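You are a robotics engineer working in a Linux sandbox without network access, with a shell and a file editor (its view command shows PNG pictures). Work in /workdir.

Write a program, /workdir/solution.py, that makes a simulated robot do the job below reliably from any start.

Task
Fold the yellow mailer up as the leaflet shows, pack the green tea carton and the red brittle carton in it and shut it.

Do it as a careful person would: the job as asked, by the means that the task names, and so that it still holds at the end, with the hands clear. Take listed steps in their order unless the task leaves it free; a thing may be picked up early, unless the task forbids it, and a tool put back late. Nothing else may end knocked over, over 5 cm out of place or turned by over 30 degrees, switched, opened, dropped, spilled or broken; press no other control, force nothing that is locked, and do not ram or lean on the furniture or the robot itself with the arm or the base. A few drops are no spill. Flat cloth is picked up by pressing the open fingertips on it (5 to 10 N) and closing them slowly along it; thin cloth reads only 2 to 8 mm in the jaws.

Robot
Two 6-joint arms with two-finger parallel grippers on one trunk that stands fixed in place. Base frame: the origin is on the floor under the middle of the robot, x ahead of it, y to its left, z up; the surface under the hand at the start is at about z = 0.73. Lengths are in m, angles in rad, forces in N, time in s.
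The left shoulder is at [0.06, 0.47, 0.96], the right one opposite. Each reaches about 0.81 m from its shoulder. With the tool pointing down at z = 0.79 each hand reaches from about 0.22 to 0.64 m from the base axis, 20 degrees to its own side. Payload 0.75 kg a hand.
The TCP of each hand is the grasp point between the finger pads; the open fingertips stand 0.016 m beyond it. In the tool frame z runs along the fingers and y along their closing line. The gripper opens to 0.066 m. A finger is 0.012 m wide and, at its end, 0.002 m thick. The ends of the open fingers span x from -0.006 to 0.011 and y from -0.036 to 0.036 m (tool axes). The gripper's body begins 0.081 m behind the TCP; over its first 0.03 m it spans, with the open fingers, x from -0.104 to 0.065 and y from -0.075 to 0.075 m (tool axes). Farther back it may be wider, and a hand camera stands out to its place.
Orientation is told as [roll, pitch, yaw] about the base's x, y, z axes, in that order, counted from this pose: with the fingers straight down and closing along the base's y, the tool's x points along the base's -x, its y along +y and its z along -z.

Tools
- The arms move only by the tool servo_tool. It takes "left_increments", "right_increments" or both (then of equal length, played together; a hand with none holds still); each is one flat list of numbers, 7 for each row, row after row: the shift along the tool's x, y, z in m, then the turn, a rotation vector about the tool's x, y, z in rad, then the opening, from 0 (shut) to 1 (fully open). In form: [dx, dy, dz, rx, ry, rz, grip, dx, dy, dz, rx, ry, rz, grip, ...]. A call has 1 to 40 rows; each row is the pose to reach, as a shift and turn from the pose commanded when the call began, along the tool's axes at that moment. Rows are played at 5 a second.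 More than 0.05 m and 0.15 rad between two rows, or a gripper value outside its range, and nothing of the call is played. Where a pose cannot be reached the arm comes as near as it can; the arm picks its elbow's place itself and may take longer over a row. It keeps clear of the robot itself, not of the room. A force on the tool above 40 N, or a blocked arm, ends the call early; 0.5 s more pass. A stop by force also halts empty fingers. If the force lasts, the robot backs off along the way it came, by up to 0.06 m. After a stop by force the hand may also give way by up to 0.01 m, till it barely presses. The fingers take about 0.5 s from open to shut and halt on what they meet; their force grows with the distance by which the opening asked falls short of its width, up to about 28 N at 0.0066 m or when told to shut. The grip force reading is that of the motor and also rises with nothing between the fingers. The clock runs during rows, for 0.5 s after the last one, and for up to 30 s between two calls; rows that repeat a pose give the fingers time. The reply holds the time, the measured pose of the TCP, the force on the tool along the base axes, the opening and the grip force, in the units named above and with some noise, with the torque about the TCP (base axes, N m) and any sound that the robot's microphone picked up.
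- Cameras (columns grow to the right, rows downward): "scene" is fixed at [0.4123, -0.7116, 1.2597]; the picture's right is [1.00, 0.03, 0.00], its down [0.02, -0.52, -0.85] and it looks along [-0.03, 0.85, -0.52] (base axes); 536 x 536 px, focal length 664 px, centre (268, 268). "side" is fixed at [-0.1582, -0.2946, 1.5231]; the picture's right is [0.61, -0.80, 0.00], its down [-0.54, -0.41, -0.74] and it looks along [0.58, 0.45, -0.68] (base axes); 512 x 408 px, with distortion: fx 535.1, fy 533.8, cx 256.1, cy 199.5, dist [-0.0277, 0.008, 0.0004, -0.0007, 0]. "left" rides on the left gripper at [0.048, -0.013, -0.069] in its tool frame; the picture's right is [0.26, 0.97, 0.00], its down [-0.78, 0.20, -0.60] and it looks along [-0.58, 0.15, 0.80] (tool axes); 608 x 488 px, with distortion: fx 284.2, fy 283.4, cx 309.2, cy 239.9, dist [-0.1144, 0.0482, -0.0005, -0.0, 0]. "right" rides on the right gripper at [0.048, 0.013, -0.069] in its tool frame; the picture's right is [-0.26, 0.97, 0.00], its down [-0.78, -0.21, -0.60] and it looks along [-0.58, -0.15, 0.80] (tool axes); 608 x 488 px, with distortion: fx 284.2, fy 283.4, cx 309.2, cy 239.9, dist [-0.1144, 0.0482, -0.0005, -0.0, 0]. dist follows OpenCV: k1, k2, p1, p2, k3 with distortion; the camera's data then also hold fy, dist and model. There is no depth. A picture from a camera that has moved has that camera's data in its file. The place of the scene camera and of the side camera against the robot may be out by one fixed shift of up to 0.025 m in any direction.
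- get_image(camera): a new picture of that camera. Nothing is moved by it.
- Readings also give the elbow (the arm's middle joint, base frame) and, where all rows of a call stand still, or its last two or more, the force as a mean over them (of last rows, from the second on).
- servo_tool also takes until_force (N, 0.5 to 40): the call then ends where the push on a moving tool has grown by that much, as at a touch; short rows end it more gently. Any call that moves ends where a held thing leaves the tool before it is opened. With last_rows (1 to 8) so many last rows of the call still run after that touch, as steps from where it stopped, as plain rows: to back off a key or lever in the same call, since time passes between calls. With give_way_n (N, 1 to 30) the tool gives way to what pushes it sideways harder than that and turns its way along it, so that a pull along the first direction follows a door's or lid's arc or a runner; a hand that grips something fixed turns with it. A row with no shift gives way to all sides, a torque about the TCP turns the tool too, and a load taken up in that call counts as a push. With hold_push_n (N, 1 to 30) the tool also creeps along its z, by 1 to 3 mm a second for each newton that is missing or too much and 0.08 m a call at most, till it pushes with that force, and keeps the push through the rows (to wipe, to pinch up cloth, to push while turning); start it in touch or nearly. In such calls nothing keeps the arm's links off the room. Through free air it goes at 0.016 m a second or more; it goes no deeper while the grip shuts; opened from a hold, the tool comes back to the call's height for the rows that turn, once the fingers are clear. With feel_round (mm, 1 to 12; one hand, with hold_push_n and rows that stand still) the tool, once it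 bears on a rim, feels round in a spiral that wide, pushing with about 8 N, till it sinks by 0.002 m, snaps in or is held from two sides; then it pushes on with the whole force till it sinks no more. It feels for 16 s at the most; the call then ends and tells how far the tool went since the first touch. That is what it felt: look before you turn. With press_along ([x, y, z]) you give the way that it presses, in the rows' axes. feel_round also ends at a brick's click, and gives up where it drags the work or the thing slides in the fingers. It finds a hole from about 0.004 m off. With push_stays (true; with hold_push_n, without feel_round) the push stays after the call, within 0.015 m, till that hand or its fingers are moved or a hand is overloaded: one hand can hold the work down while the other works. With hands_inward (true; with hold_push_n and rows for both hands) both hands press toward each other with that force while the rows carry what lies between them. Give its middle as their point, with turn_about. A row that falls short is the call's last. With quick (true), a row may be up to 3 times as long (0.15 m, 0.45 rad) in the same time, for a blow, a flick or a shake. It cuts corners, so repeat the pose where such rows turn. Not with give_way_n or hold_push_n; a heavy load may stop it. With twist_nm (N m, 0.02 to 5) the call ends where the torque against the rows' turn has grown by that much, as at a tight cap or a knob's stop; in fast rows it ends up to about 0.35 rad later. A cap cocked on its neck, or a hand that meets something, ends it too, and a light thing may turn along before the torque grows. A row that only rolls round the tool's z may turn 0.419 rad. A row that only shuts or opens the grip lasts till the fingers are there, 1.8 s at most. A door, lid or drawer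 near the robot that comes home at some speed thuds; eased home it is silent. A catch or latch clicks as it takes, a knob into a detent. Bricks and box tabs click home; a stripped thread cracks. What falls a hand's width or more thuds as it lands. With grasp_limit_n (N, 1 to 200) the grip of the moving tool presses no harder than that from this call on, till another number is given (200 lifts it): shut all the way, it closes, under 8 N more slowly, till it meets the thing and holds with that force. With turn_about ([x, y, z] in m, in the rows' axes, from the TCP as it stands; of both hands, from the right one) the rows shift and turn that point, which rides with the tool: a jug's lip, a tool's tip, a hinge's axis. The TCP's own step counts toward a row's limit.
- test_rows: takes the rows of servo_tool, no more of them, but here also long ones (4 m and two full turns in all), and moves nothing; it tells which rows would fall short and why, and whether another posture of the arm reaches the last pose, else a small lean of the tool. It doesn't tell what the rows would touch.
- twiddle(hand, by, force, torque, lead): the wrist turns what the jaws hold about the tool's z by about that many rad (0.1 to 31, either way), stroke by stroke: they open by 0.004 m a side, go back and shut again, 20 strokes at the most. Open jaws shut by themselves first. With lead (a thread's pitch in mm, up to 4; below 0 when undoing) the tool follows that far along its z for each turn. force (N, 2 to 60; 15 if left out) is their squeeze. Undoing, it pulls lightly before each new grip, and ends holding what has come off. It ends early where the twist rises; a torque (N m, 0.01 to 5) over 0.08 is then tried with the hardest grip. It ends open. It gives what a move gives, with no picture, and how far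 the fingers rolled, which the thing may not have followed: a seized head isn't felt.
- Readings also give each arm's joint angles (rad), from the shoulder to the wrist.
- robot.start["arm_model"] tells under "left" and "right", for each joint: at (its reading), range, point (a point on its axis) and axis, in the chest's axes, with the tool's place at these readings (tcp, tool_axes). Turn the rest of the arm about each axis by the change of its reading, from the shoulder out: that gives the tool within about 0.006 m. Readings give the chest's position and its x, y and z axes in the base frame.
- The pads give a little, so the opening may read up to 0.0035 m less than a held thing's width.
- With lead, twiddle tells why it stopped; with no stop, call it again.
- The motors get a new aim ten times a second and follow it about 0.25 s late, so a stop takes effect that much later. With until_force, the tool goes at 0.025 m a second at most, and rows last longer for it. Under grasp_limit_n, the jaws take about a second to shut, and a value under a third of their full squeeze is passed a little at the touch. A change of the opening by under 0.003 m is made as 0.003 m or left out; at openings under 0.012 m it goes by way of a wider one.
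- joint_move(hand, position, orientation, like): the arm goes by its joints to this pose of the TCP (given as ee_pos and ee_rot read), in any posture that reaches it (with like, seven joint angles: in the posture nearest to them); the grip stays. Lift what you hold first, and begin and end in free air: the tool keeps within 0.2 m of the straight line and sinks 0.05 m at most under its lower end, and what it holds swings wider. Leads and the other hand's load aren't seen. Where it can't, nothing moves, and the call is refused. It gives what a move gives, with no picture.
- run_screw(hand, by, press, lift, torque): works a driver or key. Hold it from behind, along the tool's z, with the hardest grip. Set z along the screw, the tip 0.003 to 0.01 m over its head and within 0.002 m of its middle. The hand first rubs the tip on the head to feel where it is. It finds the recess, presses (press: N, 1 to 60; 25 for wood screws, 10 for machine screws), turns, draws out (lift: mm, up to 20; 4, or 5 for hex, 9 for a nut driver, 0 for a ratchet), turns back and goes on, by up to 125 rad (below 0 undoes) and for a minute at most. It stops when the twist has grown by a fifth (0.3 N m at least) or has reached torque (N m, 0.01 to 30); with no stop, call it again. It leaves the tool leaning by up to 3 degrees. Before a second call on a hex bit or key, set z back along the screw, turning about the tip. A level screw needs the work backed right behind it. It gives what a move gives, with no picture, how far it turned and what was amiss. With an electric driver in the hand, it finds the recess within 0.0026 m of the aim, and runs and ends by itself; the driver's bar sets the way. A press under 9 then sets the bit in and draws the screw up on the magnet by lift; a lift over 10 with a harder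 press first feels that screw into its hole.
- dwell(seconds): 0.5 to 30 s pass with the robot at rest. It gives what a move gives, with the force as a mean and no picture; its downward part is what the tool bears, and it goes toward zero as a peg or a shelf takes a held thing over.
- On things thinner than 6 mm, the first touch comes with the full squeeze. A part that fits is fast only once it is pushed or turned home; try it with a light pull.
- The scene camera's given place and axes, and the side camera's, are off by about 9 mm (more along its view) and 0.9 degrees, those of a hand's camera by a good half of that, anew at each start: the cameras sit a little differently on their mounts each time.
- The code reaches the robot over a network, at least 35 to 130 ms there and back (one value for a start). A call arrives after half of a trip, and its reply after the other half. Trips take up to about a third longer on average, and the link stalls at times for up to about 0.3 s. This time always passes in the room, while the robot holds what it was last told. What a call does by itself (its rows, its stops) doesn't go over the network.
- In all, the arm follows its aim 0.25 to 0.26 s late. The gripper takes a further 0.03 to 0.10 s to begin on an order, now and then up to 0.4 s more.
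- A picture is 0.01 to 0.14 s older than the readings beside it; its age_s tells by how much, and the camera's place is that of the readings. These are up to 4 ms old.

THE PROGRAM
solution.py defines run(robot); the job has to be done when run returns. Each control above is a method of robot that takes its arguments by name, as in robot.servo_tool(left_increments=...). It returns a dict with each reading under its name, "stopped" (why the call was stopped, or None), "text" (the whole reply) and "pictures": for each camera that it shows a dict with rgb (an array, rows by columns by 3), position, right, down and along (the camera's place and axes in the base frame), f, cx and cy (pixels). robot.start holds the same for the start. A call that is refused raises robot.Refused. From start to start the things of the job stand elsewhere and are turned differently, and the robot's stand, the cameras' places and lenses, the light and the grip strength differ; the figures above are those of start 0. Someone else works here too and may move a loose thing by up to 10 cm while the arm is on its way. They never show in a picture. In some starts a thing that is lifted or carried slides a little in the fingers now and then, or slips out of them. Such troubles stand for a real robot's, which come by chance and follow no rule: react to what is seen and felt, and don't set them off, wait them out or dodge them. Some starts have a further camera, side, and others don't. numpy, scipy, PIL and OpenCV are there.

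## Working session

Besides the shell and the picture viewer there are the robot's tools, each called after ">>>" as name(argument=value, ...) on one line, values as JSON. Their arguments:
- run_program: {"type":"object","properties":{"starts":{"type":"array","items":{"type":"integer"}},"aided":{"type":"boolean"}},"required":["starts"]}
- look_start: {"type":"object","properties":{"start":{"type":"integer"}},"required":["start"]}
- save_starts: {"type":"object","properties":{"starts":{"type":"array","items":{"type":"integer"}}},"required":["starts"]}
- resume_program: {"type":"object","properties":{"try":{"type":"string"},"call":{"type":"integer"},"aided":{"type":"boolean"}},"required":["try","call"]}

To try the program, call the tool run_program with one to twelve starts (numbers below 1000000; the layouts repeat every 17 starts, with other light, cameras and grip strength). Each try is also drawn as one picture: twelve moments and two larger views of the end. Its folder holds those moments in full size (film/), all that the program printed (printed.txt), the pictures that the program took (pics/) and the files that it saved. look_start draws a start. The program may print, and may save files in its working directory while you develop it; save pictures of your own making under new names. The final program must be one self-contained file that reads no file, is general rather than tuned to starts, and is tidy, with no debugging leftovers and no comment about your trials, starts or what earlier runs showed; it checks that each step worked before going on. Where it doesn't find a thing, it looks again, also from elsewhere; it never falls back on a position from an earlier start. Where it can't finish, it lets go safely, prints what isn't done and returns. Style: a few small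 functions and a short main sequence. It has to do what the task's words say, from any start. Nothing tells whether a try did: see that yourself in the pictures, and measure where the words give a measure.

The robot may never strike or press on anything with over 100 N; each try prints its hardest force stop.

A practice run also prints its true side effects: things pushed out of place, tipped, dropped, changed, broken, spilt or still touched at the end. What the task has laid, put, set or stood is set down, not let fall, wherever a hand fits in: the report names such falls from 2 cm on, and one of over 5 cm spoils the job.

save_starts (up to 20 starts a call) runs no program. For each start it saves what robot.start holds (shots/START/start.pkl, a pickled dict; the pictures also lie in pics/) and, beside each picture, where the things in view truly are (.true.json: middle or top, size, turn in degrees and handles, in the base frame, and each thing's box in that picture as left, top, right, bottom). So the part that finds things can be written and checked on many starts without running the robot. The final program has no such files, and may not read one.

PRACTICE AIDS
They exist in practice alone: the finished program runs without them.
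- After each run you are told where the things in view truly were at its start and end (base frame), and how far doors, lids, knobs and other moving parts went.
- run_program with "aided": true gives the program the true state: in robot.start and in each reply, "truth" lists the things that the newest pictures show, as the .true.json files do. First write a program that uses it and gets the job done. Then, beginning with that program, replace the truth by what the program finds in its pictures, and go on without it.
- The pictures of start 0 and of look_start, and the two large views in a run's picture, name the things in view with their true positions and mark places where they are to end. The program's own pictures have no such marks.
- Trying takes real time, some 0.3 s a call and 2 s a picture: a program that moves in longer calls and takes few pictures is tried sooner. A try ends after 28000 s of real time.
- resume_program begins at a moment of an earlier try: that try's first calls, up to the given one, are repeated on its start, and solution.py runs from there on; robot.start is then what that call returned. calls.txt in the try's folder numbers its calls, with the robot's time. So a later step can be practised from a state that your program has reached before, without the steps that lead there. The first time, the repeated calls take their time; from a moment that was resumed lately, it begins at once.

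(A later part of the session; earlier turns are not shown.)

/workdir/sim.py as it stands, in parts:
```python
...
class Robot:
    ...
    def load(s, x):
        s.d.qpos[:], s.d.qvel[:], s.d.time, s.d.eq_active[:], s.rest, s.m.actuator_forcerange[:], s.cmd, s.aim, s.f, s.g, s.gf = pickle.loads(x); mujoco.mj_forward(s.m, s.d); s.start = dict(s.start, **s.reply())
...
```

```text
truly, at the end (base frame, m): yellow mailer middle [0.356, 0.03, 0.732], turned -90.0 degrees; yellow mailer right wall top middle [0.357, -0.06, 0.796], turned to 93.2 degrees (shut 90.0, open 0.0); yellow mailer left wall top middle [0.356, 0.121, 0.796], turned to 94.9 degrees (shut 90.0, open 0.0); yellow mailer right outer wall middle [0.357, -0.063, 0.764], turned to 89.6 degrees (shut 90.0, open 0.0); yellow mailer right lid wing middle [0.357, -0.052, 0.772], turned to 89.0 degrees (shut 90.0, open 0.0); yellow mailer left outer wall middle [0.356, 0.124, 0.764], turned to 89.6 degrees (shut 90.0, open 0.0); yellow mailer left lid wing middle [0.356, 0.113, 0.772], turned to 89.0 degrees (shut 90.0, open 0.0); yellow mailer right inner wall middle [0.357, -0.056, 0.764], turned to 86.1 degrees (shut 90.0, open 0.0); yellow mailer left inner wall middle [0.356, 0.117, 0.764], turned to 84.5 degrees (shut 90.0, open 0.0); banded mug middle [0.389, -0.324, 0.77], turned -174.0 degrees; banded cup middle [0.282, -0.324, 0.762], turned -174.0 degrees; yellow mailer lid middle [0.356, 0.03, 0.796], turned to 89.4 degrees (shut 90.0, open 0.0); yellow mailer tuck flap middle [0.302, 0.03, 0.766], turned to 90.2 degrees (shut 90.0, open 0.0); yellow mailer front wall middle [0.299, 0.03, 0.764], turned to 89.2 degrees (shut 90.0, open 0.0); yellow mailer back wall middle [0.412, 0.031, 0.764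], turned to 91.2 degrees (shut 90.0, open 0.0); cup tray middle [0.34, -0.37, 0.738], turned -90.0 degrees
truly, parts that move: yellow mailer left back ear turns from 90 (shut) to 0 (open) degrees: 0 at the start, -10 to 164.2 on the way, 89.5 at the end; yellow mailer left lid wing turns from 90 (shut) to 0 (open) degrees: -0 at the start, -23.4 to 90.1 on the way, 89 at the end; yellow mailer left wall top turns from 90 (shut) to 0 (open) degrees: 0 at the start, 0 to 95.9 on the way, 94.9 at the end; yellow mailer left inner wall turns from 90 (shut) to 0 (open) degrees: 0 at the start, 0 to 108.6 on the way, 84.5 at the end; yellow mailer left outer wall turns from 90 (shut) to 0 (open) degrees: -0 at the start, -0.4 to 90.5 on the way, 89.6 at the end; yellow mailer back wall turns from 90 (shut) to 0 (open) degrees: -0 at the start, -0 to 141 on the way, 91.2 at the end; yellow mailer lid turns from 90 (shut) to 0 (open) degrees: -0 at the start, -6.6 to 89.4 on the way, 89.4 at the end; yellow mailer right front ear turns from 90 (shut) to 0 (open) degrees: -0 at the start, -38.1 to 146 on the way, 89.5 at the end

start 102: the program ran to its end; ended at 692 s after 351 calls; force stops 0; side effects: none; picture: runs/059_start102/film.png
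truly, at the start (base frame, m): yellow mailer middle [0.307, 0.149, 0.731], turned -114.0 degrees; green tea carton middle [0.305, 0.492, 0.739], turned 93.0 degrees; yellow mailer inside top [0.311, 0.147, 0.733], turned -114.0 degrees; red brittle carton middle [0.423, -0.198, 0.738], turned 137.0 degrees; yellow mailer right wall top middle [0.242, 0.001, 0.731], turned to 0.0 degrees (shut 90.0, open 0.0); yellow mailer left inner wall middle [0.386, 0.329, 0.731], turned to 0.0 degrees (shut 90.0, open 0.0); yellow mailer right outer wall middle [0.256, 0.033, 0.731], turned to -0.0 degrees (shut 90.0, open 0.0); yellow mailer right back ear middle [0.341, 0.008, 0.731], turned to 0.0 degrees (shut 90.0, open 0.0); yellow mailer right inner wall middle [0.227, -0.032, 0.731], turned to 0.0 degrees (shut 90.0, open 0.0); yellow mailer left wall top middle [0.372, 0.297, 0.731], turned to 0.0 degrees (shut 90.0, open 0.0); yellow mailer left outer wall middle [0.358, 0.264, 0.731], turned to -0.0 degrees (shut 90.0, open 0.0); yellow mailer left front ear middle [0.273, 0.289, 0.731], turned to -0.0 degrees (shut 90.0, open 0.0); yellow mailer right lid wing middle [0.426, -0.02, 0.731], turned to 0.0 degrees (shut 90.0, open 0.0); yellow mailer right front ear middle [0.18, 0.079, 0.731], turned to -0.0 degrees (shut 90.0, open 0.0); yellow mailer back wall middle [0.388, 0.113, 0.731], turned to -0.0 degrees (shut 90.0, open 0.0); yellow mailer left back ear middle [0.433, 0.219, 0.731], turned to 0.0 degrees (shut 90.0, open 0.0)
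truly, at the end (base frame, m): yellow mailer right wall top middle [0.363, -0.056, 0.796], turned to 93.1 degrees (shut 90.0, open 0.0); yellow mailer left wall top middle [0.352, 0.124, 0.796], turned to 94.8 degrees (shut 90.0, open 0.0); yellow mailer right outer wall middle [0.364, -0.06, 0.764], turned to 89.6 degrees (shut 90.0, open 0.0); yellow mailer left outer wall middle [0.351, 0.127, 0.764], turned to 89.6 degrees (shut 90.0, open 0.0); yellow mailer right lid wing middle [0.364, -0.048, 0.771], turned to 89.0 degrees (shut 90.0, open 0.0); yellow mailer left lid wing middle [0.353, 0.116, 0.771], turned to 89.0 degrees (shut 90.0, open 0.0); yellow mailer right inner wall middle [0.363, -0.052, 0.764], turned to 86.3 degrees (shut 90.0, open 0.0); yellow mailer left inner wall middle [0.352, 0.12, 0.764], turned to 84.6 degrees (shut 90.0, open 0.0); banded mug middle [0.389, -0.325, 0.77], turned -174.0 degrees; banded cup middle [0.282, -0.324, 0.762], turned -174.0 degrees; yellow mailer lid middle [0.358, 0.034, 0.795], turned to 90.6 degrees (shut 90.0, open 0.0); yellow mailer tuck flap middle [0.304, 0.03, 0.764], turned to 89.0 degrees (shut 90.0, open 0.0); yellow mailer front wall middle [0.301, 0.03, 0.764], turned to 89.2 degrees (shut 90.0, open 0.0); yellow mailer back wall middle [0.413, 0.037, 0.764], turned to 91.2 degrees (shut 90.0, open 0.0); brass spoon middle [0.49, -0.32, 0.744], turned -90.0 degrees; cup tray middle [0.34, -0.37, 0.738], turned -90.0 degrees
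truly, parts that move: yellow mailer right wall top turns from 90 (shut) to 0 (open) degrees: 0 at the start, -0.4 to 93.1 on the way, 93.1 at the end; yellow mailer left inner wall turns from 90 (shut) to 0 (open) degrees: 0 at the start, 0 to 109.2 on the way, 84.6 at the end; yellow mailer right outer wall turns from 90 (shut) to 0 (open) degrees: -0 at the start, -0 to 90.4 on the way, 89.6 at the end; yellow mailer right back ear turns from 90 (shut) to 0 (open) degrees: 0 at the start, -3.8 to 154.3 on the way, 89.5 at the end; yellow mailer right inner wall turns from 90 (shut) to 0 (open) degrees: 0 at the start, 0 to 108.2 on the way, 86.3 at the end; yellow mailer left wall top turns from 90 (shut) to 0 (open) degrees: 0 at the start, 0 to 96 on the way, 94.8 at the end; yellow mailer left outer wall turns from 90 (shut) to 0 (open) degrees: -0 at the start, -0.4 to 90.5 on the way, 89.6 at the end; yellow mailer left front ear turns from 90 (shut) to 0 (open) degrees: -0 at the start, -33.5 to 153.8 on the way, 89.5 at the end

start 105: the program ran to its end; ended at 667 s after 327 calls; force stops 0; side effects: none; picture: runs/059_start105/film.png
truly, at the start (base frame, m): yellow mailer middle [0.303, 0.122, 0.731], turned -88.0 degrees; green tea carton middle [0.513, 0.45, 0.739], turned 78.0 degrees; yellow mailer inside top [0.307, 0.122, 0.733], turned -88.0 degrees; red brittle carton middle [0.407, -0.177, 0.738], turned 84.0 degrees; yellow mailer right outer wall middle [0.307, -0.004, 0.731], turned to -0.0 degrees (shut 90.0, open 0.0); yellow mailer right wall top middle [0.308, -0.04, 0.731], turned to 0.0 degrees (shut 90.0, open 0.0); yellow mailer right inner wall middle [0.309, -0.075, 0.731], turned to 0.0 degrees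 (shut 90.0, open 0.0); yellow mailer right front ear middle [0.219, 0.005, 0.731], turned to -0.0 degrees (shut 90.0, open 0.0); yellow mailer left inner wall middle [0.296, 0.319, 0.731], turned to 0.0 degrees (shut 90.0, open 0.0); yellow mailer right back ear middle [0.394, 0.01, 0.731], turned to 0.0 degrees (shut 90.0, open 0.0); yellow mailer left back ear middle [0.387, 0.24, 0.731], turned to 0.0 degrees (shut 90.0, open 0.0); yellow mailer left lid wing middle [0.476, 0.234, 0.731], turned to -0.0 degrees (shut 90.0, open 0.0); yellow mailer left wall top middle [0.298, 0.284, 0.731], turned to 0.0 degrees (shut 90.0, open 0.0); yellow mailer front wall middle [0.214, 0.119, 0.731], turned to 0.0 degrees (shut 90.0, open 0.0); yellow mailer left outer wall middle [0.299, 0.248, 0.731], turned to -0.0 degrees (shut 90.0, open 0.0); yellow mailer back wall middle [0.392, 0.125, 0.731], turned to -0.0 degrees (shut 90.0, open 0.0)
truly, at the end (base frame, m): yellow mailer middle [0.361, 0.027, 0.731], turned -88.0 degrees; yellow mailer right wall top middle [0.363, -0.063, 0.796], turned to 94.3 degrees (shut 90.0, open 0.0); yellow mailer left wall top middle [0.358, 0.117, 0.796], turned to 94.6 degrees (shut 90.0, open 0.0); yellow mailer right outer wall middle [0.364, -0.067, 0.764], turned to 89.6 degrees (shut 90.0, open 0.0); yellow mailer right lid wing middle [0.364, -0.055, 0.77], turned to 89.1 degrees (shut 90.0, open 0.0); yellow mailer left outer wall middle [0.358, 0.12, 0.764], turned to 89.6 degrees (shut 90.0, open 0.0); yellow mailer right inner wall middle [0.363, -0.059, 0.764], turned to 85.1 degrees (shut 90.0, open 0.0); yellow mailer left lid wing middle [0.359, 0.109, 0.77], turned to 89.0 degrees (shut 90.0, open 0.0); yellow mailer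 left inner wall middle [0.358, 0.113, 0.764], turned to 84.7 degrees (shut 90.0, open 0.0); banded mug middle [0.389, -0.325, 0.77], turned -174.0 degrees; banded cup middle [0.282, -0.324, 0.762], turned -174.0 degrees; yellow mailer lid middle [0.361, 0.027, 0.794], turned to 91.1 degrees (shut 90.0, open 0.0); yellow mailer tuck flap middle [0.307, 0.025, 0.763], turned to 88.5 degrees (shut 90.0, open 0.0); yellow mailer front wall middle [0.304, 0.025, 0.764], turned to 89.2 degrees (shut 90.0, open 0.0); yellow mailer back wall middle [0.417, 0.029, 0.764], turned to 91.2 degrees (shut 90.0, open 0.0); brass spoon middle [0.49, -0.32, 0.744], turned -90.0 degrees
truly, parts that move: yellow mailer right outer wall turns from 90 (shut) to 0 (open) degrees: -0 at the start, -0 to 90.4 on the way, 89.6 at the end; yellow mailer right wall top turns from 90 (shut) to 0 (open) degrees: 0 at the start, -0.5 to 94.3 on the way, 94.3 at the end; yellow mailer right inner wall turns from 90 (shut) to 0 (open) degrees: 0 at the start, 0 to 109 on the way, 85.1 at the end; yellow mailer right front ear turns from 90 (shut) to 0 (open) degrees: -0 at the start, -35.5 to 147.3 on the way, 89.5 at the end; yellow mailer left inner wall turns from 90 (shut) to 0 (open) degrees: 0 at the start, 0 to 108.9 on the way, 84.7 at the end; yellow mailer right back ear turns from 90 (shut) to 0 (open) degrees: 0 at the start, -11.9 to 156.7 on the way, 89.5 at the end; yellow mailer left back ear turns from 90 (shut) to 0 (open) degrees: 0 at the start, -11.9 to 158.3 on the way, 89.5 at the end; yellow mailer left lid wing turns from 90 (shut) to 0 (open) degrees: -0 at the start, -24.6 to 89 on the way, 89 at the end

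start 106: the program ran to its end; ended at 641 s after 313 calls; force stops 0; side effects: none; picture: runs/059_start106/film.png
truly, at the start (base frame, m): yellow mailer middle [0.328, 0.17, 0.731], turned -83.0 degrees; green tea carton middle [0.412, 0.495, 0.739], turned 140.0 degrees; yellow mailer inside top [0.332, 0.171, 0.733], turned -83.0 degrees; red brittle carton middle [0.463, -0.147, 0.738], turned -22.0 degrees; yellow mailer right front ear middle [0.254, 0.046, 0.731], turned to -0.0 degrees (shut 90.0, open 0.0); yellow mailer right wall top middle [0.346, 0.01, 0.731], turned to 0.0 degrees (shut 90.0, open 0.0); yellow mailer right outer wall middle [0.342, 0.045, 0.731], turned to -0.0 degrees (shut 90.0, open 0.0); yellow mailer right inner wall middle [0.35, -0.025, 0.731], turned to 0.0 degrees (shut 90.0, open 0.0); yellow mailer left inner wall middle [0.305, 0.366, 0.731], turned to 0.0 degrees (shut 90.0, open 0.0); yellow mailer left wall top middle [0.309, 0.331, 0.731], turned to 0.0 degrees (shut 90.0, open 0.0); yellow mailer right back ear middle [0.428, 0.066, 0.731], turned to 0.0 degrees (shut 90.0, open 0.0); yellow mailer front wall middle [0.24, 0.16, 0.731], turned to 0.0 degrees (shut 90.0, open 0.0); yellow mailer left outer wall middle [0.314, 0.296, 0.731], turned to -0.0 degrees (shut 90.0, open 0.0); yellow mailer left front ear middle [0.228, 0.275, 0.731], turned to -0.0 degrees (shut 90.0, open 0.0); yellow mailer left back ear middle [0.402, 0.295, 0.731], turned to 0.0 degrees (shut 90.0, open 0.0); yellow mailer back wall middle [0.417, 0.181, 0.731], turned to -0.0 degrees (shut 90.0, open 0.0)
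truly, at the end (base frame, m): yellow mailer middle [0.365, 0.027, 0.731], turned -87.0 degrees; yellow mailer right wall top middle [0.37, -0.063, 0.796], turned to 93.4 degrees (shut 90.0, open 0.0); yellow mailer left wall top middle [0.359, 0.117, 0.796], turned to 94.7 degrees (shut 90.0, open 0.0); yellow mailer right outer wall middle [0.37, -0.066, 0.764], turned to 89.6 degrees (shut 90.0, open 0.0); yellow mailer right lid wing middle [0.371, -0.055, 0.77], turned to 89.1 degrees (shut 90.0, open 0.0); yellow mailer right inner wall middle [0.37, -0.059, 0.764], turned to 86.0 degrees (shut 90.0, open 0.0); yellow mailer left outer wall middle [0.359, 0.121, 0.764], turned to 89.6 degrees (shut 90.0, open 0.0); yellow mailer left lid wing middle [0.361, 0.11, 0.77], turned to 89.0 degrees (shut 90.0, open 0.0); yellow mailer left inner wall middle [0.36, 0.114, 0.764], turned to 84.7 degrees (shut 90.0, open 0.0); banded mug middle [0.389, -0.325, 0.77], turned -174.0 degrees; banded cup middle [0.282, -0.324, 0.762], turned -174.0 degrees; yellow mailer lid middle [0.365, 0.027, 0.794], turned to 91.2 degrees (shut 90.0, open 0.0); yellow mailer tuck flap middle [0.311, 0.024, 0.763], turned to 88.4 degrees (shut 90.0, open 0.0); yellow mailer front wall middle [0.308, 0.024, 0.764], turned to 89.2 degrees (shut 90.0, open 0.0); yellow mailer back wall middle [0.421, 0.031, 0.764], turned to 91.2 degrees (shut 90.0, open 0.0); brass spoon middle [0.49, -0.32, 0.744], turned -90.0 degrees
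truly, parts that move: yellow mailer right front ear turns from 90 (shut) to 0 (open) degrees: -0 at the start, -31.5 to 150.9 on the way, 89.5 at the end; yellow mailer right wall top turns from 90 (shut) to 0 (open) degrees: 0 at the start, -0.4 to 93.4 on the way, 93.4 at the end; yellow mailer right outer wall turns from 90 (shut) to 0 (open) degrees: -0 at the start, -0 to 90.4 on the way, 89.6 at the end; yellow mailer right inner wall turns from 90 (shut) to 0 (open) degrees: 0 at the start, 0 to 109.4 on the way, 86 at the end; yellow mailer left inner wall turns from 90 (shut) to 0 (open) degrees: 0 at the start, 0 to 109.2 on the way, 84.7 at the end; yellow mailer left wall top turns from 90 (shut) to 0 (open) degrees: 0 at the start, 0 to 96 on the way, 94.7 at the end; yellow mailer right back ear turns from 90 (shut) to 0 (open) degrees: 0 at the start, -11.5 to 153.8 on the way, 89.5 at the end; yellow mailer front wall turns from 90 (shut) to 0 (open) degrees: 0 at the start, 0 to 148 on the way, 89.2 at the end

start 108: the program ran to its end; ended at 753 s after 360 calls; force stops 0; side effects: none; picture: runs/059_start108/film.png
truly, at the start (base frame, m): yellow mailer middle [0.368, 0.155, 0.731], turned -58.0 degrees; green tea carton middle [0.313, 0.523, 0.739], turned 59.0 degrees; yellow mailer inside top [0.371, 0.157, 0.733], turned -58.0 degrees; red brittle carton middle [0.352, -0.151, 0.738], turned 157.0 degrees; yellow mailer right front ear middle [0.355, 0.011, 0.731], turned to -0.0 degrees (shut 90.0, open 0.0); yellow mailer front wall middle [0.293, 0.108, 0.731], turned to 0.0 degrees (shut 90.0, open 0.0); yellow mailer left lid wing middle [0.461, 0.339, 0.731], turned to -0.0 degrees (shut 90.0, open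 0.0); yellow mailer left back ear middle [0.381, 0.299, 0.731], turned to 0.0 degrees (shut 90.0, open 0.0); yellow mailer right outer wall middle [0.435, 0.048, 0.731], turned to -0.0 degrees (shut 90.0, open 0.0); yellow mailer left inner wall middle [0.263, 0.322, 0.731], turned to 0.0 degrees (shut 90.0, open 0.0); yellow mailer right wall top middle [0.454, 0.018, 0.731], turned to 0.0 degrees (shut 90.0, open 0.0); yellow mailer left wall top middle [0.282, 0.292, 0.731], turned to 0.0 degrees (shut 90.0, open 0.0); yellow mailer right inner wall middle [0.473, -0.012, 0.731], turned to 0.0 degrees (shut 90.0, open 0.0); yellow mailer left outer wall middle [0.301, 0.261, 0.731], turned to -0.0 degrees (shut 90.0, open 0.0); yellow mailer left front ear middle [0.232, 0.206, 0.731], turned to -0.0 degrees (shut 90.0, open 0.0); banded cup middle [0.332, -0.274, 0.762], turned -174.0 degrees
truly, at the end (base frame, m): yellow mailer middle [0.358, 0.023, 0.731], turned -88.0 degrees; yellow mailer left wall top middle [0.355, 0.113, 0.796], turned to 94.7 degrees (shut 90.0, open 0.0); yellow mailer right wall top middle [0.36, -0.068, 0.796], turned to 92.7 degrees (shut 90.0, open 0.0); banded cup middle [0.332, -0.274, 0.762], turned -174.0 degrees; yellow mailer left outer wall middle [0.355, 0.116, 0.764], turned to 89.6 degrees (shut 90.0, open 0.0); yellow mailer left lid wing middle [0.356, 0.105, 0.771], turned to 89.0 degrees (shut 90.0, open 0.0); yellow mailer right outer wall middle [0.36, -0.071, 0.764], turned to 89.6 degrees (shut 90.0, open 0.0); yellow mailer right lid wing middle [0.361, -0.06, 0.771], turned to 89.0 degrees (shut 90.0, open 0.0); yellow mailer left inner wall middle [0.355, 0.109, 0.764], turned to 84.7 degrees (shut 90.0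, open 0.0); yellow mailer right inner wall middle [0.36, -0.064, 0.764], turned to 86.6 degrees (shut 90.0, open 0.0); banded mug middle [0.439, -0.275, 0.77], turned -174.0 degrees; yellow mailer lid middle [0.358, 0.023, 0.795], turned to 90.1 degrees (shut 90.0, open 0.0); cup tray middle [0.39, -0.32, 0.738], turned -90.0 degrees; banded cup middle [0.332, -0.367, 0.762], turned 177.0 degrees; yellow mailer tuck flap middle [0.304, 0.021, 0.765], turned to 89.6 degrees (shut 90.0, open 0.0); banded mug middle [0.439, -0.367, 0.77], turned 177.0 degrees
truly, parts that move: yellow mailer right front ear turns from 90 (shut) to 0 (open) degrees: -0 at the start, -27.9 to 148.9 on the way, 89.5 at the end; yellow mailer front wall turns from 90 (shut) to 0 (open) degrees: 0 at the start, 0 to 147.1 on the way, 89.2 at the end; yellow mailer left lid wing turns from 90 (shut) to 0 (open) degrees: -0 at the start, -24.6 to 93.4 on the way, 89 at the end; yellow mailer left back ear turns from 90 (shut) to 0 (open) degrees: 0 at the start, -0.6 to 155.9 on the way, 89.5 at the end; yellow mailer right outer wall turns from 90 (shut) to 0 (open) degrees: -0 at the start, -0 to 90.4 on the way, 89.6 at the end; yellow mailer left inner wall turns from 90 (shut) to 0 (open) degrees: 0 at the start, 0 to 109.8 on the way, 84.7 at the end; yellow mailer right wall top turns from 90 (shut) to 0 (open) degrees: 0 at the start, -0.5 to 92.8 on the way, 92.7 at the end; yellow mailer left wall top turns from 90 (shut) to 0 (open) degrees: 0 at the start, 0 to 96.1 on the way, 94.7 at the end

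start 109: the program ran to its end; ended at 752 s after 381 calls; force stops 0; side effects: none; picture: runs/059_start109/film.png
truly, at the start (base frame, m): yellow mailer middle [0.402, 0.142, 0.731], turned -75.0 degrees; green tea carton middle [0.455, 0.463, 0.739], turned 60.0 degrees; yellow mailer inside top [0.406, 0.143, 0.733], turned -75.0 degrees; red brittle carton middle [0.383, -0.189, 0.738], turned -31.0 degrees; yellow mailer right front ear middle [0.348, 0.008, 0.731], turned to -0.0 degrees (shut 90.0, open 0.0); yellow mailer front wall middle [0.317, 0.118, 0.731], turned to 0.0 degrees (shut 90.0, open 0.0); yellow mailer right outer wall middle [0.436, 0.02, 0.731], turned to -0.0 degrees (shut 90.0, open 0.0); yellow mailer right wall top middle [0.445, -0.014, 0.731], turned to 0.0 degrees (shut 90.0, open 0.0); yellow mailer right inner wall middle [0.455, -0.048, 0.731], turned to 0.0 degrees (shut 90.0, open 0.0); yellow mailer right back ear middle [0.517, 0.054, 0.731], turned to 0.0 degrees (shut 90.0, open 0.0); yellow mailer left inner wall middle [0.35, 0.332, 0.731], turned to 0.0 degrees (shut 90.0, open 0.0); yellow mailer left front ear middle [0.287, 0.229, 0.731], turned to -0.0 degrees (shut 90.0, open 0.0); yellow mailer left wall top middle [0.359, 0.298, 0.731], turned to 0.0 degrees (shut 90.0, open 0.0); yellow mailer left outer wall middle [0.369, 0.263, 0.731], turned to -0.0 degrees (shut 90.0, open 0.0); yellow mailer back wall middle [0.488, 0.166, 0.731], turned to -0.0 degrees (shut 90.0, open 0.0); banded cup middle [0.382, -0.324, 0.762], turned -174.0 degrees
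truly, at the end (base frame, m): yellow mailer right wall top middle [0.364, -0.064, 0.796], turned to 93.4 degrees (shut 90.0, open 0.0); yellow mailer left wall top middle [0.361, 0.116, 0.796], turned to 94.2 degrees (shut 90.0, open 0.0); yellow mailer right outer wall middle [0.364, -0.068, 0.764], turned to 89.6 degrees (shut 90.0, open 0.0); yellow mailer right lid wing middle [0.364, -0.057, 0.771], turned to 89.0 degrees (shut 90.0, open 0.0); yellow mailer left outer wall middle [0.361, 0.119, 0.764], turned to 89.6 degrees (shut 90.0, open 0.0); yellow mailer left lid wing middle [0.362, 0.108, 0.771], turned to 89.0 degrees (shut 90.0, open 0.0); yellow mailer right inner wall middle [0.364, -0.061, 0.764], turned to 86.0 degrees (shut 90.0, open 0.0); yellow mailer left inner wall middle [0.361, 0.112, 0.764], turned to 85.2 degrees (shut 90.0, open 0.0); banded cup middle [0.382, -0.324, 0.762], turned -174.0 degrees; yellow mailer lid middle [0.363, 0.026, 0.795], turned to 90.3 degrees (shut 90.0, open 0.0); banded mug middle [0.489, -0.324, 0.77], turned -174.0 degrees; yellow mailer tuck flap middle [0.309, 0.025, 0.765], turned to 89.3 degrees (shut 90.0, open 0.0); yellow mailer front wall middle [0.306, 0.025, 0.764], turned to 89.2 degrees (shut 90.0, open 0.0); yellow mailer back wall middle [0.418, 0.026, 0.764], turned to 91.2 degrees (shut 90.0, open 0.0); cup tray middle [0.44, -0.37, 0.738], turned -90.0 degrees; banded cup middle [0.382, -0.416, 0.762], turned 177.0 degrees
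truly, parts that move: yellow mailer right front ear turns from 90 (shut) to 0 (open) degrees: -0 at the start, -32.8 to 149.8 on the way, 89.5 at the end; yellow mailer front wall turns from 90 (shut) to 0 (open) degrees: 0 at the start, 0 to 148.3 on the way, 89.2 at the end; yellow mailer right outer wall turns from 90 (shut) to 0 (open) degrees: -0 at the start, -0 to 90.4 on the way, 89.6 at the end; yellow mailer right wall top turns from 90 (shut) to 0 (open) degrees: 0 at the start, -0.6 to 93.4 on the way, 93.4 at the end; yellow mailer right inner wall turns from 90 (shut) to 0 (open) degrees: 0 at the start, 0 to 110 on the way, 86 at the end; yellow mailer right back ear turns from 90 (shut) to 0 (open) degrees: 0 at the start, -10.2 to 156.3 on the way, 89.5 at the end; yellow mailer left inner wall turns from 90 (shut) to 0 (open) degrees: 0 at the start, 0 to 109.6 on the way, 85.2 at the end; yellow mailer left front ear turns from 90 (shut) to 0 (open) degrees: -0 at the start, -32.8 to 154.7 on the way, 89.5 at the end

start 110: the program ran to its end; ended at 750 s after 367 calls; force stops 0; side effects: none; picture: runs/059_start110/film.png
truly, at the start (base frame, m): yellow mailer middle [0.325, 0.131, 0.731], turned -118.0 degrees; green tea carton middle [0.439, 0.43, 0.739], turned 14.0 degrees; yellow mailer inside top [0.329, 0.129, 0.733], turned -118.0 degrees; red brittle carton middle [0.325, -0.198, 0.738], turned 170.0 degrees; yellow mailer right outer wall middle [0.267, 0.019, 0.731], turned to -0.0 degrees (shut 90.0, open 0.0); yellow mailer right wall top middle [0.25, -0.012, 0.731], turned to 0.0 degrees (shut 90.0, open 0.0); yellow mailer right back ear middle [0.35, -0.012, 0.731], turned to 0.0 degrees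 (shut 90.0, open 0.0); yellow mailer right inner wall middle [0.234, -0.044, 0.731], turned to 0.0 degrees (shut 90.0, open 0.0); yellow mailer right front ear middle [0.194, 0.07, 0.731], turned to -0.0 degrees (shut 90.0, open 0.0); yellow mailer left inner wall middle [0.417, 0.306, 0.731], turned to 0.0 degrees (shut 90.0, open 0.0); yellow mailer left wall top middle [0.4, 0.274, 0.731], turned to 0.0 degrees (shut 90.0, open 0.0); yellow mailer back wall middle [0.404, 0.09, 0.731], turned to -0.0 degrees (shut 90.0, open 0.0); yellow mailer left outer wall middle [0.384, 0.243, 0.731], turned to -0.0 degrees (shut 90.0, open 0.0); yellow mailer right lid wing middle [0.433, -0.045, 0.731], turned to 0.0 degrees (shut 90.0, open 0.0); yellow mailer front wall middle [0.247, 0.172, 0.731], turned to 0.0 degrees (shut 90.0, open 0.0); yellow mailer left front ear middle [0.301, 0.273, 0.731], turned to -0.0 degrees (shut 90.0, open 0.0)
truly, at the end (base frame, m): yellow mailer middle [0.368, 0.023, 0.732], turned -90.0 degrees; green tea carton middle [0.361, 0.026, 0.743], turned -92.0 degrees; yellow mailer inside top [0.372, 0.023, 0.733], turned -90.0 degrees; red brittle carton middle [0.353, 0.027, 0.761], turned -94.0 degrees; yellow mailer left wall top middle [0.368, 0.113, 0.796], turned to 94.9 degrees (shut 90.0, open 0.0); yellow mailer right wall top middle [0.367, -0.067, 0.796], turned to 93.5 degrees (shut 90.0, open 0.0); yellow mailer left outer wall middle [0.368, 0.117, 0.764], turned to 89.6 degrees (shut 90.0, open 0.0); yellow mailer right outer wall middle [0.367, -0.07, 0.764], turned to 89.6 degrees (shut 90.0, open 0.0); yellow mailer left lid wing middle [0.369, 0.106, 0.77], turned to 89.0 degrees (shut 90.0, open 0.0); yellow mailer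 right lid wing middle [0.369, -0.059, 0.77], turned to 89.1 degrees (shut 90.0, open 0.0); yellow mailer left inner wall middle [0.368, 0.11, 0.764], turned to 84.5 degrees (shut 90.0, open 0.0); yellow mailer left front ear middle [0.336, 0.113, 0.763], turned to 89.5 degrees (shut 90.0, open 0.0); yellow mailer right inner wall middle [0.367, -0.063, 0.764], turned to 85.8 degrees (shut 90.0, open 0.0); yellow mailer left back ear middle [0.398, 0.113, 0.762], turned to 89.5 degrees (shut 90.0, open 0.0); yellow mailer right back ear middle [0.398, -0.067, 0.762], turned to 89.5 degrees (shut 90.0, open 0.0); banded mug middle [0.389, -0.324, 0.77], turned -174.0 degrees
truly, parts that move: yellow mailer right outer wall turns from 90 (shut) to 0 (open) degrees: -0 at the start, -0 to 90.4 on the way, 89.6 at the end; yellow mailer right wall top turns from 90 (shut) to 0 (open) degrees: 0 at the start, -0.4 to 93.5 on the way, 93.5 at the end; yellow mailer right back ear turns from 90 (shut) to 0 (open) degrees: 0 at the start, -9.8 to 157.1 on the way, 89.5 at the end; yellow mailer right inner wall turns from 90 (shut) to 0 (open) degrees: 0 at the start, 0 to 107.9 on the way, 85.8 at the end; yellow mailer right front ear turns from 90 (shut) to 0 (open) degrees: -0 at the start, -34.1 to 149 on the way, 89.5 at the end; yellow mailer left inner wall turns from 90 (shut) to 0 (open) degrees: 0 at the start, 0 to 101.6 on the way, 84.5 at the end; yellow mailer left wall top turns from 90 (shut) to 0 (open) degrees: 0 at the start, 0 to 96.1 on the way, 94.9 at the end; yellow mailer back wall turns from 90 (shut) to 0 (open) degrees: -0 at the start, -0 to 140.9 on the way, 91.2 at the end
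```

```bash
cd /workdir && ./ov 059; for s in 106 108 109 110; do echo "=== $s"; head -1 runs/059_start$s/log.txt; ./lg 059_start$s 12 12 | cut -c1-150; done
```

```text
== 100: [9] the green tea carton is not in the fingers. DONE
== 102: (12:lt) DONE
== 105: DONE
== 106: DONE
== 108: [12] the tuck flap is not inside. DONE
== 109: [5] the back wall does not stand. DONE
== 110: [1] the red brittle carton is not in the fingers. (6:lt) (6:lt) (7:lt) (9:lt) [9] stopped in row 21 (left hand): the held thing left the tool; (9:lt) DONE
== 86: DONE
== 87: (12:lt) DONE
== 90: [5] the back wall does not stand. DONE
== 92: [5] the back wall does not stand. (12:lt) DONE
== 97: [4] a pose is out of reach. (6:lt) (7:lt) DONE
=== 106
CWD 059_start106
## 12 shut the lid
274 t538 side pinch err 1,-1,0 w2 F -6,3,4 | 366,30 1 | LLW -0.1
275 t546 lid down err 1,1,3 w2 F 3,1,0 | 369,30 2 tilt 1 | BW 91 lid 77 LWT 96 LIW 84 LLW -15 RWT 93 RLW -19
276 t550 lid up err -2,-1,0 w2 F -6,1,2 | 365,30 1 | lid 12 LLW -0.6 RLW -7.6
280   SEE 189 0.65 367,28,1 moved -1,2,0 vs 2,-2,0 RLW -1(-8)
281 t558 pinched err 2,0,0 w2 F -5,-6,1 | 367,31 1 | RIW 86 RLW -1.0
282 t560 handed err -2,0,0 w47 F 6,-1,-6 | 367,31 1 | 
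283 t569 pinched err 1,-1,-1 w2 F -4,4,1 | 367,31 1 | 
284 t572 twist err 0,1,1 w2 F -4,8,4 | 364,31 2 tilt 1 | LLW 67 RLW 68
285 t575 cocked err 3,6,-1 w6 F -3,11,2 | 371,28 2 | TF 57 LLW 88 RLW 97
285 t575 cocked err 4,-6,-1 w7 F -3,-10,3 | 371,28 2 | 
HOOK slip
286 t578 low err 3,4,0 w6 F 2,2,3 | 370,25 1 | lid 39 RLW 106
287 t580 wings free err 1,1,1 w20 F 2,-3,-2 | 369,31 1 | TF 55 RLW 88
292   SEE 135 0.71 370,29,1 moved 3,0,0 vs 1,-2,0
294 t598 backed err -1,1,-2 w0 F 10,-5,-8 | 369,31 2 | 
295 t601 bent err 3,0,6 w46 F 3,7,-1 | 370,31 2 | lid 44 TF 120
296 t603 in err 0,-1,0 w41 F -2,1,5 | 370,31 2 | lid 63 TF 117
297 t604 in err 1,-2,1 w41 F -1,3,5 | 371,31 2 | lid 70 TF 114
303   SEE 136 0.64 369,28,3 moved -1,-1,2 vs 2,-3,0 TF 92(103) LLW 85(89)
305 t624 pressed err 0,-2,-4 w0 F 2,2,5 | 366,29 3 | lid 90 TF 89
311   SEE 208 0.68 366,25,3 moved -3,-2,0 vs 1,-2,0 lid 87(91) TF 85(88) LLW 85(89)
DONE
313 t631 peek  | 365,27 3 | 
=== 108
CWD 059_start108
## 12 shut the lid
291 t597 hug err 2,0,-1 w0 F -4,10,4 | 368,24 0 | 
291 t597 hug err 3,0,2 w0 F -2,-9,5 | 368,24 0 | 
296   SEE 138 0.64 363,-52,1 moved -1,-2,1 vs 1,2,1
HOOK far right
298 t605 hug err 1,1,0 w0 F -5,14,7 | 362,-53 0 | 
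298 t605 hug err 2,-1,1 w0 F -5,-13,6 | 362,-53 0 | 
303   SEE 114 0.60 362,26,1 moved -2,0,1 vs 0,2,1
304 t618 side pinch err 2,0,0 w2 F -6,2,4 | 361,23 0 | lid -1.5
305 t627 lid down err 0,1,2 w2 F 2,3,2 | 362,23 1 tilt 1 | lid 77 LWT 96 LIW 84 LLW -15 RWT 93 RLW -20
306 t631 lid up err -1,0,1 w2 F -7,2,3 | 357,26 -1 | lid 12 LLW 1.0 RLW -8.0
310   SEE 151 0.65 357,28,0 moved -5,2,-1 vs 0,2,1 RLW 0(-8)
311 t638 pinched err 2,2,2 w2 F -3,-4,1 | 358,26 -1 | RIW 87 RLW -0.9
312 t640 handed err -1,-1,0 w46 F 5,-2,-5 | 359,26 -1 | 
313 t650 pinched err 3,-1,0 w2 F -3,4,2 | 359,26 -1 | 
314 t653 twist err 1,0,0 w2 F -3,7,4 | 356,27 -2 | LLW 69 RLW 66
315 t656 cocked err 4,7,-2 w6 F -3,10,4 | 361,26 -2 tilt 1 | lid 15 TF 56 LLW 92 RLW 94
315 t656 cocked err 5,-5,1 w7 F -2,-10,3 | 361,26 -2 tilt 1 | 
316 t658 low err 4,6,-2 w7 F 1,3,3 | 362,26 -1 | lid 42 RLW 97
317 t661 wings free err 0,0,0 w20 F 1,-3,-3 | 361,26 0 | TF 54 LLW 88 RLW 88
322   SEE 88 0.64 361,28,0 moved 4,0,0 vs 0,2,0 TF 54
324 t679 backed err 1,1,-1 w0 F 10,-5,-6 | 361,26 0 | 
325 t683 bent err 3,0,4 w45 F 2,8,0 | 362,25 0 | TF 118
326 t685 in err 1,-2,-1 w41 F -1,1,6 | 363,24 1 | lid 63
327 t686 in err 3,-2,1 w41 F 0,2,4 | 363,24 1 | lid 68 TF 114
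333   SEE 98 0.66 361,24,2 moved 0,-4,2 vs 1,0,1 TF 95(103) RLW -15(89)
Trouble: the tuck flap is not inside.
333 t690 TROUBLE  | 360,24 1 | TF 103
345   SEE 168 0.68 360,25,2 moved -1,1,0 vs 0,1,1 TF 92(103) RLW 93(89)
350   SEE 184 0.73 359,26,2 moved -1,1,0 vs -1,2,1 TF 105
352 t737 pressed err 0,-2,-4 w0 F 1,2,5 | 359,23 1 | lid 90 TF 90
358   SEE 176 0.67 357,26,2 moved -2,0,0 vs -1,3,0 lid 84(90) TF 85(90)
DONE
360 t743 peek  | 358,23 2 | 
=== 109
CWD 059_start109
## 12 shut the lid
HOOK jam 0
336 t643 side pinch err 0,-2,-1 w2 F -4,2,2 | 370,29 0 | BW 90 LLW 0.4
337 t651 lid down err -1,1,3 w2 F 0,0,1 | 370,30 1 tilt 1 | lid 77 LWT 96 LIW 84 LLW -16 RWT 93 RLW -19
338 t655 lid up err -2,0,0 w2 F -6,1,2 | 368,32 -1 tilt 1 | lid 13 LLW 0.8 RLW -7.7
342   SEE 147 0.72 367,31,-1 moved 0,4,-1 vs -1,-1,0 RWT 94 RLW 0(-8)
343 t662 pinched err 2,0,2 w2 F -4,-5,1 | 369,32 -1 tilt 1 | RIW 86 RLW -1.3
344 t664 handed err -2,0,-2 w46 F 5,-1,-6 | 369,32 -1 | 
345 t673 pinched err 1,-1,0 w2 F -5,6,1 | 369,32 -1 | 
346 t676 twist err 0,1,0 w2 F -3,6,2 | 368,33 -1 | LLW 67 RLW 66
347 t679 cocked err 1,3,-2 w5 F 1,1,-1 | 370,34 -1 tilt 1 | LLW 85 RLW 85
347 t679 cocked err 2,-1,0 w5 F 2,2,0 | 370,34 -1 tilt 1 | 
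348 t682 low err -1,0,-1 w5 F 1,-1,2 | 370,34 0 tilt 1 | lid 41 LLW 88 RLW 88
349 t684 wings free err -1,3,-2 w20 F 1,-3,0 | 361,39 4 | 
354   SEE 56 0.70 356,63,0 moved -11,32,1 vs -1,-3,0
356 t701 hug err 1,0,0 w0 F -4,10,4 | 358,65 0 | 
356 t701 hug err 2,1,2 w0 F -4,-11,4 | 358,65 0 | 
361   SEE 176 0.69 361,26,-1 moved -3,0,-1 vs -2,-2,0
362 t711 backed err -1,1,-2 w0 F 11,-6,-7 | 363,28 -1 | 
363 t715 bent err 3,0,5 w46 F 4,8,-1 | 366,28 0 | lid 44 TF 120
364 t717 in err 1,-1,0 w40 F -2,1,5 | 366,28 0 | lid 62
365 t719 in err 4,-4,0 w43 F -1,1,5 | 367,27 0 | lid 68 TF 117
371   SEE 113 0.65 363,25,0 moved 2,0,1 vs -2,-3,-1 TF 92(104)
373 t738 pressed err -1,-2,-4 w0 F 2,1,5 | 363,26 1 | lid 90 TF 90
379   SEE 154 0.73 361,25,1 moved -3,-1,0 vs -2,-1,0
DONE
381 t744 peek  | 363,26 1 | 
=== 110
CWD 059_start110
## 12 shut the lid
332 t653 side pinch err 1,0,0 w2 F -6,2,4 | 363,26 1 | LLW -0.9
333 t661 lid down err 0,1,3 w2 F 1,2,1 | 364,26 1 tilt 2 | lid 78 LWT 96 LIW 83 LLW -16 RWT 94 RLW -19
334 t665 lid up err -1,0,1 w2 F -6,1,2 | 362,28 0 | lid 12 LLW 0.9 RLW -7.7
337   SEE 105 0.62 367,30,0 moved 0,3,0 vs 5,2,0 RLW 0(-8)
338 t672 pinched err 0,1,1 w2 F -4,-4,1 | 363,28 0 | RIW 86 RLW -0.7
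339 t674 handed err -1,0,-2 w46 F 5,-1,-5 | 363,28 0 | 
340 t682 pinched err 0,-1,0 w2 F -6,5,2 | 363,28 0 | 
341 t686 twist err 1,-1,1 w2 F -4,7,4 | 361,30 -1 | LLW 69 RLW 66
342 t688 cocked err 4,5,-2 w6 F -4,11,4 | 367,29 -1 tilt 1 | lid 16 TF 56 LLW 92 RLW 91
342 t688 cocked err 4,-6,-1 w6 F -4,-12,2 | 367,29 -1 tilt 1 | 
HOOK slip
343 t692 low err 4,1,4 w5 F -1,8,6 | 372,20 -2 tilt 2 | LLW 89 RLW 98
344 t694 wings free err -1,1,1 w20 F 1,-5,-3 | 370,25 -2 | TF 50 RLW 88
348   SEE 58 0.59 373,26,-2 moved 6,-4,-2 vs 3,1,0 lid 40(16) TF 59(50)
350 t711 backed err 0,0,-2 w0 F 12,-5,-7 | 370,25 -2 | lid 40
351 t714 bent err 2,2,5 w46 F 4,9,-1 | 371,25 -2 | lid 44 TF 117
352 t716 in err 0,1,-1 w41 F -2,3,5 | 372,24 -1 | lid 64
353 t718 in err 1,0,0 w41 F 0,3,5 | 372,24 -1 | lid 71 TF 113
358   SEE 91 0.61 373,24,0 moved -1,-2,2 vs 5,1,0 TF 91(103) RLW 91
360 t735 pressed err -2,-3,-6 w0 F 0,0,5 | 368,23 0 | lid 91 TF 88
365   SEE 129 0.67 372,25,0 moved -1,1,0 vs 4,2,0 lid 87(91)
DONE
367 t742 peek  | 368,23 0 | 
```

```bash
cd /workdir && for s in 90 92 109; do echo "=== $s"; ./lg 059_start$s 5 5 | cut -c1-170; done; echo; ./lg 059_start86 5 5 | cut -c1-170; ./lg 059_start97 4 4 | cut -c1-220; ./lg 059_start110 9 9 | cut -c1-200;  ./lg 059_start100 9 9 | cut -c1-200
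```

```text
=== 90
## 5 raise the back wall
     drag {'left': (0, 130), 'right': (0, 130)}
145   SEE 240 0.83 380,121,0 moved 7,-3,-1 vs 0,1,0 
146 t243 hold err 2,1,4 w66 F -5,-5,27 | 382,122 0 | FW 86 LFE -13 RFE -13
148 t259 over err 11,11,6 w0 F 7,4,0 | 357,125 8 | BW 104 lid 0.7 LLW 6.7
153   SEE 158 0.67 355,126,9 moved -26,5,9 vs 1,1,0 BW 55(104)
Trouble: the back wall does not stand.
153 t265 TROUBLE  | 354,125 9 | LLW 2.8
165   SEE 283 0.81 354,126,9 moved 0,0,0 vs 0,1,0 
170   SEE 312 0.81 354,126,9 moved 0,0,0 vs 0,1,0 
     drag {'left': (0, 130), 'right': (0, 130)}
176   SEE 214 0.79 379,114,1 moved -2,-2,2 vs 1,0,0 
177 t300 hold err 4,0,4 w66 F -3,-4,27 | 379,115 1 | BW? 54
179 t314 over err 13,2,11 w0 F 8,-1,4 | 379,115 1 | BW 141 LBE -9.7 RBE -9.7
184   SEE 161 0.66 380,116,1 moved 1,2,0 vs 1,1,0 BW 80(141)
=== 92
## 5 raise the back wall
     drag {'left': (0, 130), 'right': (0, 130)}
135   SEE 285 0.82 379,121,0 moved 6,-3,0 vs -1,-1,0 
136 t221 hold err 4,3,4 w66 F -2,-2,26 | 381,124 0 | FW 86 LFE -16 RFE -16
138 t236 over err 10,9,5 w0 F 8,4,0 | 356,127 8 | BW 105 lid 0.8 LLW 4.5
143   SEE 170 0.69 354,124,9 moved -25,4,9 vs 0,-2,0 BW 56(105) LFE -20(-16)
Trouble: the back wall does not stand.
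143 t243 TROUBLE  | 354,126 9 | LLW 1.8
155   SEE 286 0.81 353,124,9 moved -1,0,0 vs -1,-2,0 
160   SEE 305 0.82 352,125,9 moved 0,0,0 vs -2,-1,0 
     drag {'left': (0, 130), 'right': (0, 130)}
166   SEE 255 0.81 377,114,1 moved -4,-2,2 vs -1,-2,0 
167 t276 hold err 5,3,4 w66 F 1,-1,25 | 379,118 1 | BW? 55
169 t290 over err 13,2,10 w0 F 8,-1,3 | 378,118 2 | BW 141 LBE -9.4 RBE -9.4
174   SEE 190 0.68 378,116,1 moved 1,2,0 vs 0,-2,-1 BW 80(141)
=== 109
## 5 raise the back wall
     drag {'left': (0, 130), 'right': (0, 130)}
135   SEE 285 0.84 375,122,-1 moved 2,-2,0 vs -1,-2,0 
136 t227 hold err 3,3,4 w66 F -4,-4,26 | 377,124 -1 | FW 86 LFE -14 RFE -14
138 t242 over err 7,4,4 w0 F 8,0,0 | 350,129 8 | BW 108 lid 0.3 LLW 2.1
143   SEE 168 0.70 348,127,8 moved -27,5,9 vs 0,-2,0 BW 55(108)
Trouble: the back wall does not stand.
143 t248 TROUBLE  | 348,129 8 | 
155   SEE 264 0.81 347,127,8 moved -1,0,0 vs -1,-1,0 
160   SEE 303 0.84 346,127,8 moved 0,0,0 vs -2,-1,0 
     drag {'left': (0, 130), 'right': (0, 130)}
166   SEE 269 0.83 378,115,1 moved -3,-1,2 vs -2,-2,0 
167 t281 hold err 3,2,4 w66 F -4,-4,26 | 381,120 1 | BW? 55
169 t295 over err 13,2,11 w0 F 8,-1,3 | 381,120 1 | BW 141 LBE -10 RBE -10
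174   SEE 192 0.70 380,118,1 moved 2,3,0 vs -1,-2,0 BW 80(141)

## 5 raise the back wall
118 t204 hold err 4,2,4 w66 F 3,0,24 | 387,118 1 | FW 87 LFE -18 RFE -18
121 t223 over err 9,3,8 w0 F 8,-1,1 | 379,119 4 | BW 137 lid 0.6 LBE -3.8 LLW 2.3 RBE -3.8
126   SEE 183 0.71 375,119,4 moved -9,3,3 vs -2,0,0 BW 77(137)
## 4 raise the front wall
     drag {'left': (0, 130), 'right': (0, 130)}
101   SEE 225 0.77 381,117,0 moved -7,-1,0 vs 0,6,2 LLW 58(10)
104 t159 tilted err -1,-1,-4 w2 F -7,1,0 | 365,115 -1 tilt 44 | FW 43 BW 42 lid -2.2 LLW -25
111   SEE 127 0.64 373,111,2 moved -9,-6,2 vs 1,6,1 BW 35
112 t178 hold err 4,0,5 w0 F 2,0,25 | 373,106 1 | FW 13 BW 35 LLW? -0.6
TEXT 113 ["left hand out of reach, approached as far as the arm can: row 6 (row 6: the arm would meet the robot's body; short by 0.009 m and 0.0 rad)"]
Trouble: a pose is out of reach.
113 t180 TROUBLE  | 373,106 1 | 
     anchored left 0,-4,4,-13,4,5
     anchored right 0,0,-1,-6,3,-5
127   SEE 245 0.79 355,73,6 moved -18,-39,4 vs 2,6,2 
132   SEE 263 0.80 354,72,6 moved 0,0,0 vs 1,5,2 
     drag {'left': (0, 130), 'right': (0, 130)}
138   SEE 222 0.76 390,116,0 moved -2,-8,1 vs 0,6,1 
143   SEE 162 0.73 390,116,0 moved 0,0,0 vs 0,6,1 
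144 t222 hold err 5,4,5 w0 F 2,2,24 | 390,110 -1 | 
146 t235 over err -7,-6,4 w66 F -10,7,12 | 390,110 -1 | FW 147 LFE -28 RFE -28
151   SEE 123 0.63 391,116,0 moved 1,0,0 vs 1,6,1 
## 9 pack the green carton
     anchored left 2,0,3,-14,-1,12
240 t506 hug err 2,-1,0 w0 F -4,8,6 | 373,124 -1 | 
240 t506 hug err 0,1,1 w0 F -4,-11,3 | 373,124 -1 | 
244   SEE 108 0.58 354,59,1 moved -1,-1,1 vs 4,0,1 FW 91
     located (0.32, 0.32) 390,503
     hover True 0,-1,0,0,0,-39 0
253 t527 gripped 0 err -4,-1,-3 w43 F -1,1,3 | 350,59 0 | 
     gre 390,502,730 0 true 386,500,739 -1 tilt 0
TEXT 254 ['stopped in row 21 (left hand): the held thing left the tool']
Trouble: stopped in row 21 (left hand): the held thing left the tool.
254 t532 TROUBLE  | 350,59 0 | 
     anchored left 0,-1,3,-5,-3,-8
     anchored right 1,-1,2,2,1,-4
267   SEE 161 0.71 355,60,0 moved 2,1,0 vs 5,1,0
271   SEE 147 0.68 355,61,1 moved 0,0,0 vs 5,2,1
279   SEE 139 0.65 355,61,1 moved 0,0,0 vs 5,1,1
     in box 0.00
     located (0.32, 0.32) 379,470
     hover True -3,-1,0,0,0,9 0
288 t574 gripped 0 err -3,0,-3 w43 F 0,0,4 | 350,60 0 | 
     gre 376,470,730 91 true 371,468,739 -88 tilt 0
290 t582 set err 1,-2,5 w43 F -7,11,12 | 356,56 1 | lid -5.4
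     gre 348,60,733 91 true 348,62,742 -91 tilt 0
298   SEE 141 0.65 359,60,1 moved 4,-1,1 vs 4,1,0
     in box 0.56
## 9 pack the green carton
233 t472 hug err 3,0,0 w0 F -6,9,5 | 376,119 2 | 
233 t472 hug err 2,1,1 w0 F -1,-9,3 | 376,119 2 | 
238   SEE 158 0.65 354,60,1 moved -1,0,1 vs 5,-4,0
     located (0.32, 0.32) 390,502
     hover True -1,-1,0,0,0,-35 0
249 t493 gripped 0 err -5,-2,-4 w0 F -2,1,1 | 349,64 1 | 
     gre 389,501,730 -1 true 291,522,739 -1 tilt 0
Trouble: the green tea carton is not in the fingers.
249 t493 TROUBLE  | 349,64 1 | 
261   SEE 235 0.75 354,61,1 moved 0,1,0 vs 5,-3,0
266   SEE 218 0.74 355,60,1 moved 0,0,0 vs 6,-4,0
275   SEE 205 0.73 355,61,0 moved 1,0,-1 vs 5,-3,-1
     in box 0.00
     located (0.32, 0.32) 301,518
     hover True 1,1,0,0,0,-25 0
286 t534 gripped 0 err -4,-2,-2 w43 F -2,0,3 | 350,64 1 | 
     gre 302,520,730 -1 true 291,520,740 0 tilt 0
289 t545 set err 1,-5,1 w43 F -3,4,5 | 352,64 0 | lid -6.6
     gre 348,61,733 -90 true 350,58,742 -89 tilt 0
298   SEE 209 0.74 358,63,1 moved 3,2,1 vs 6,-3,0
     in box 0.70
```

```bash
cd /workdir && python3 - <<'E'
import glob,pickle
for d in sorted(glob.glob('runs/05[679]_start*')):
    f=sorted(glob.glob(d+'/survey*.pkl'))
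    if not f: continue
    s=pickle.load(open(f[-1],'rb')); a=s['found'][3]; T=s['truth']
    print(d[5:], 'slope %.1f (%.1f)'%(a['lid']+a['back wall']-90, T.get('lid',0)+T.get('back wall',0)-90), 'tuck %.0f'%a['tuck flap'], 'score %.0f'%s['found'][0])
E
```

```text
056_start68 slope 88.4 (91.7) tuck 85 score 229
056_start69 slope 88.1 (91.0) tuck 86 score 195
056_start70 slope 87.8 (92.4) tuck 85 score 127
056_start71 slope -89.9 (-90.0) tuck -1 score 282
056_start72 slope 87.5 (91.9) tuck 80 score 220
056_start73 slope 88.3 (91.3) tuck 87 score 226
056_start74 slope 88.3 (91.5) tuck 82 score 183
056_start75 slope 88.4 (92.3) tuck 86 score 219
056_start77 slope 88.0 (91.2) tuck 87 score 215
056_start80 slope 88.4 (92.4) tuck 84 score 173
056_start81 slope 92.0 (91.6) tuck 85 score 223
056_start83 slope -1.8 (-1.0) tuck 2 score 151
057_start71 slope 88.1 (92.2) tuck 87 score 172
057_start83 slope 88.6 (91.4) tuck 87 score 146
057_start84 slope 87.7 (92.1) tuck 86 score 220
057_start85 slope 88.5 (92.1) tuck 85 score 191
057_start89 slope 88.3 (92.3) tuck 86 score 195
057_start91 slope 91.5 (90.4) tuck 86 score 239
057_start93 slope 87.5 (91.8) tuck 90 score 182
057_start94 slope 91.8 (91.6) tuck 86 score 244
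057_start95 slope 88.3 (92.4) tuck 84 score 161
057_start96 slope 91.7 (92.4) tuck 85 score 227
057_start98 slope 86.9 (92.4) tuck 88 score 203
057_start99 slope 88.8 (92.0) tuck 86 score 188
059_start100 slope 88.5 (90.6) tuck 85 score 174
059_start102 slope 88.3 (91.8) tuck 85 score 229
059_start105 slope 87.0 (92.3) tuck 85 score 196
059_start106 slope 87.8 (92.4) tuck 85 score 208
059_start108 slope 84.3 (91.3) tuck 85 score 176
059_start109 slope 88.5 (91.5) tuck 90 score 154
059_start110 slope 88.7 (92.4) tuck 87 score 129
059_start86 slope 88.3 (91.6) tuck 87 score 202
059_start87 slope 87.7 (92.4) tuck 86 score 220
059_start90 slope 92.2 (91.9) tuck 85 score 219
059_start92 slope 88.4 (91.3) tuck 77 score 205
059_start97 slope 88.8 (92.1) tuck 86 score 162
```

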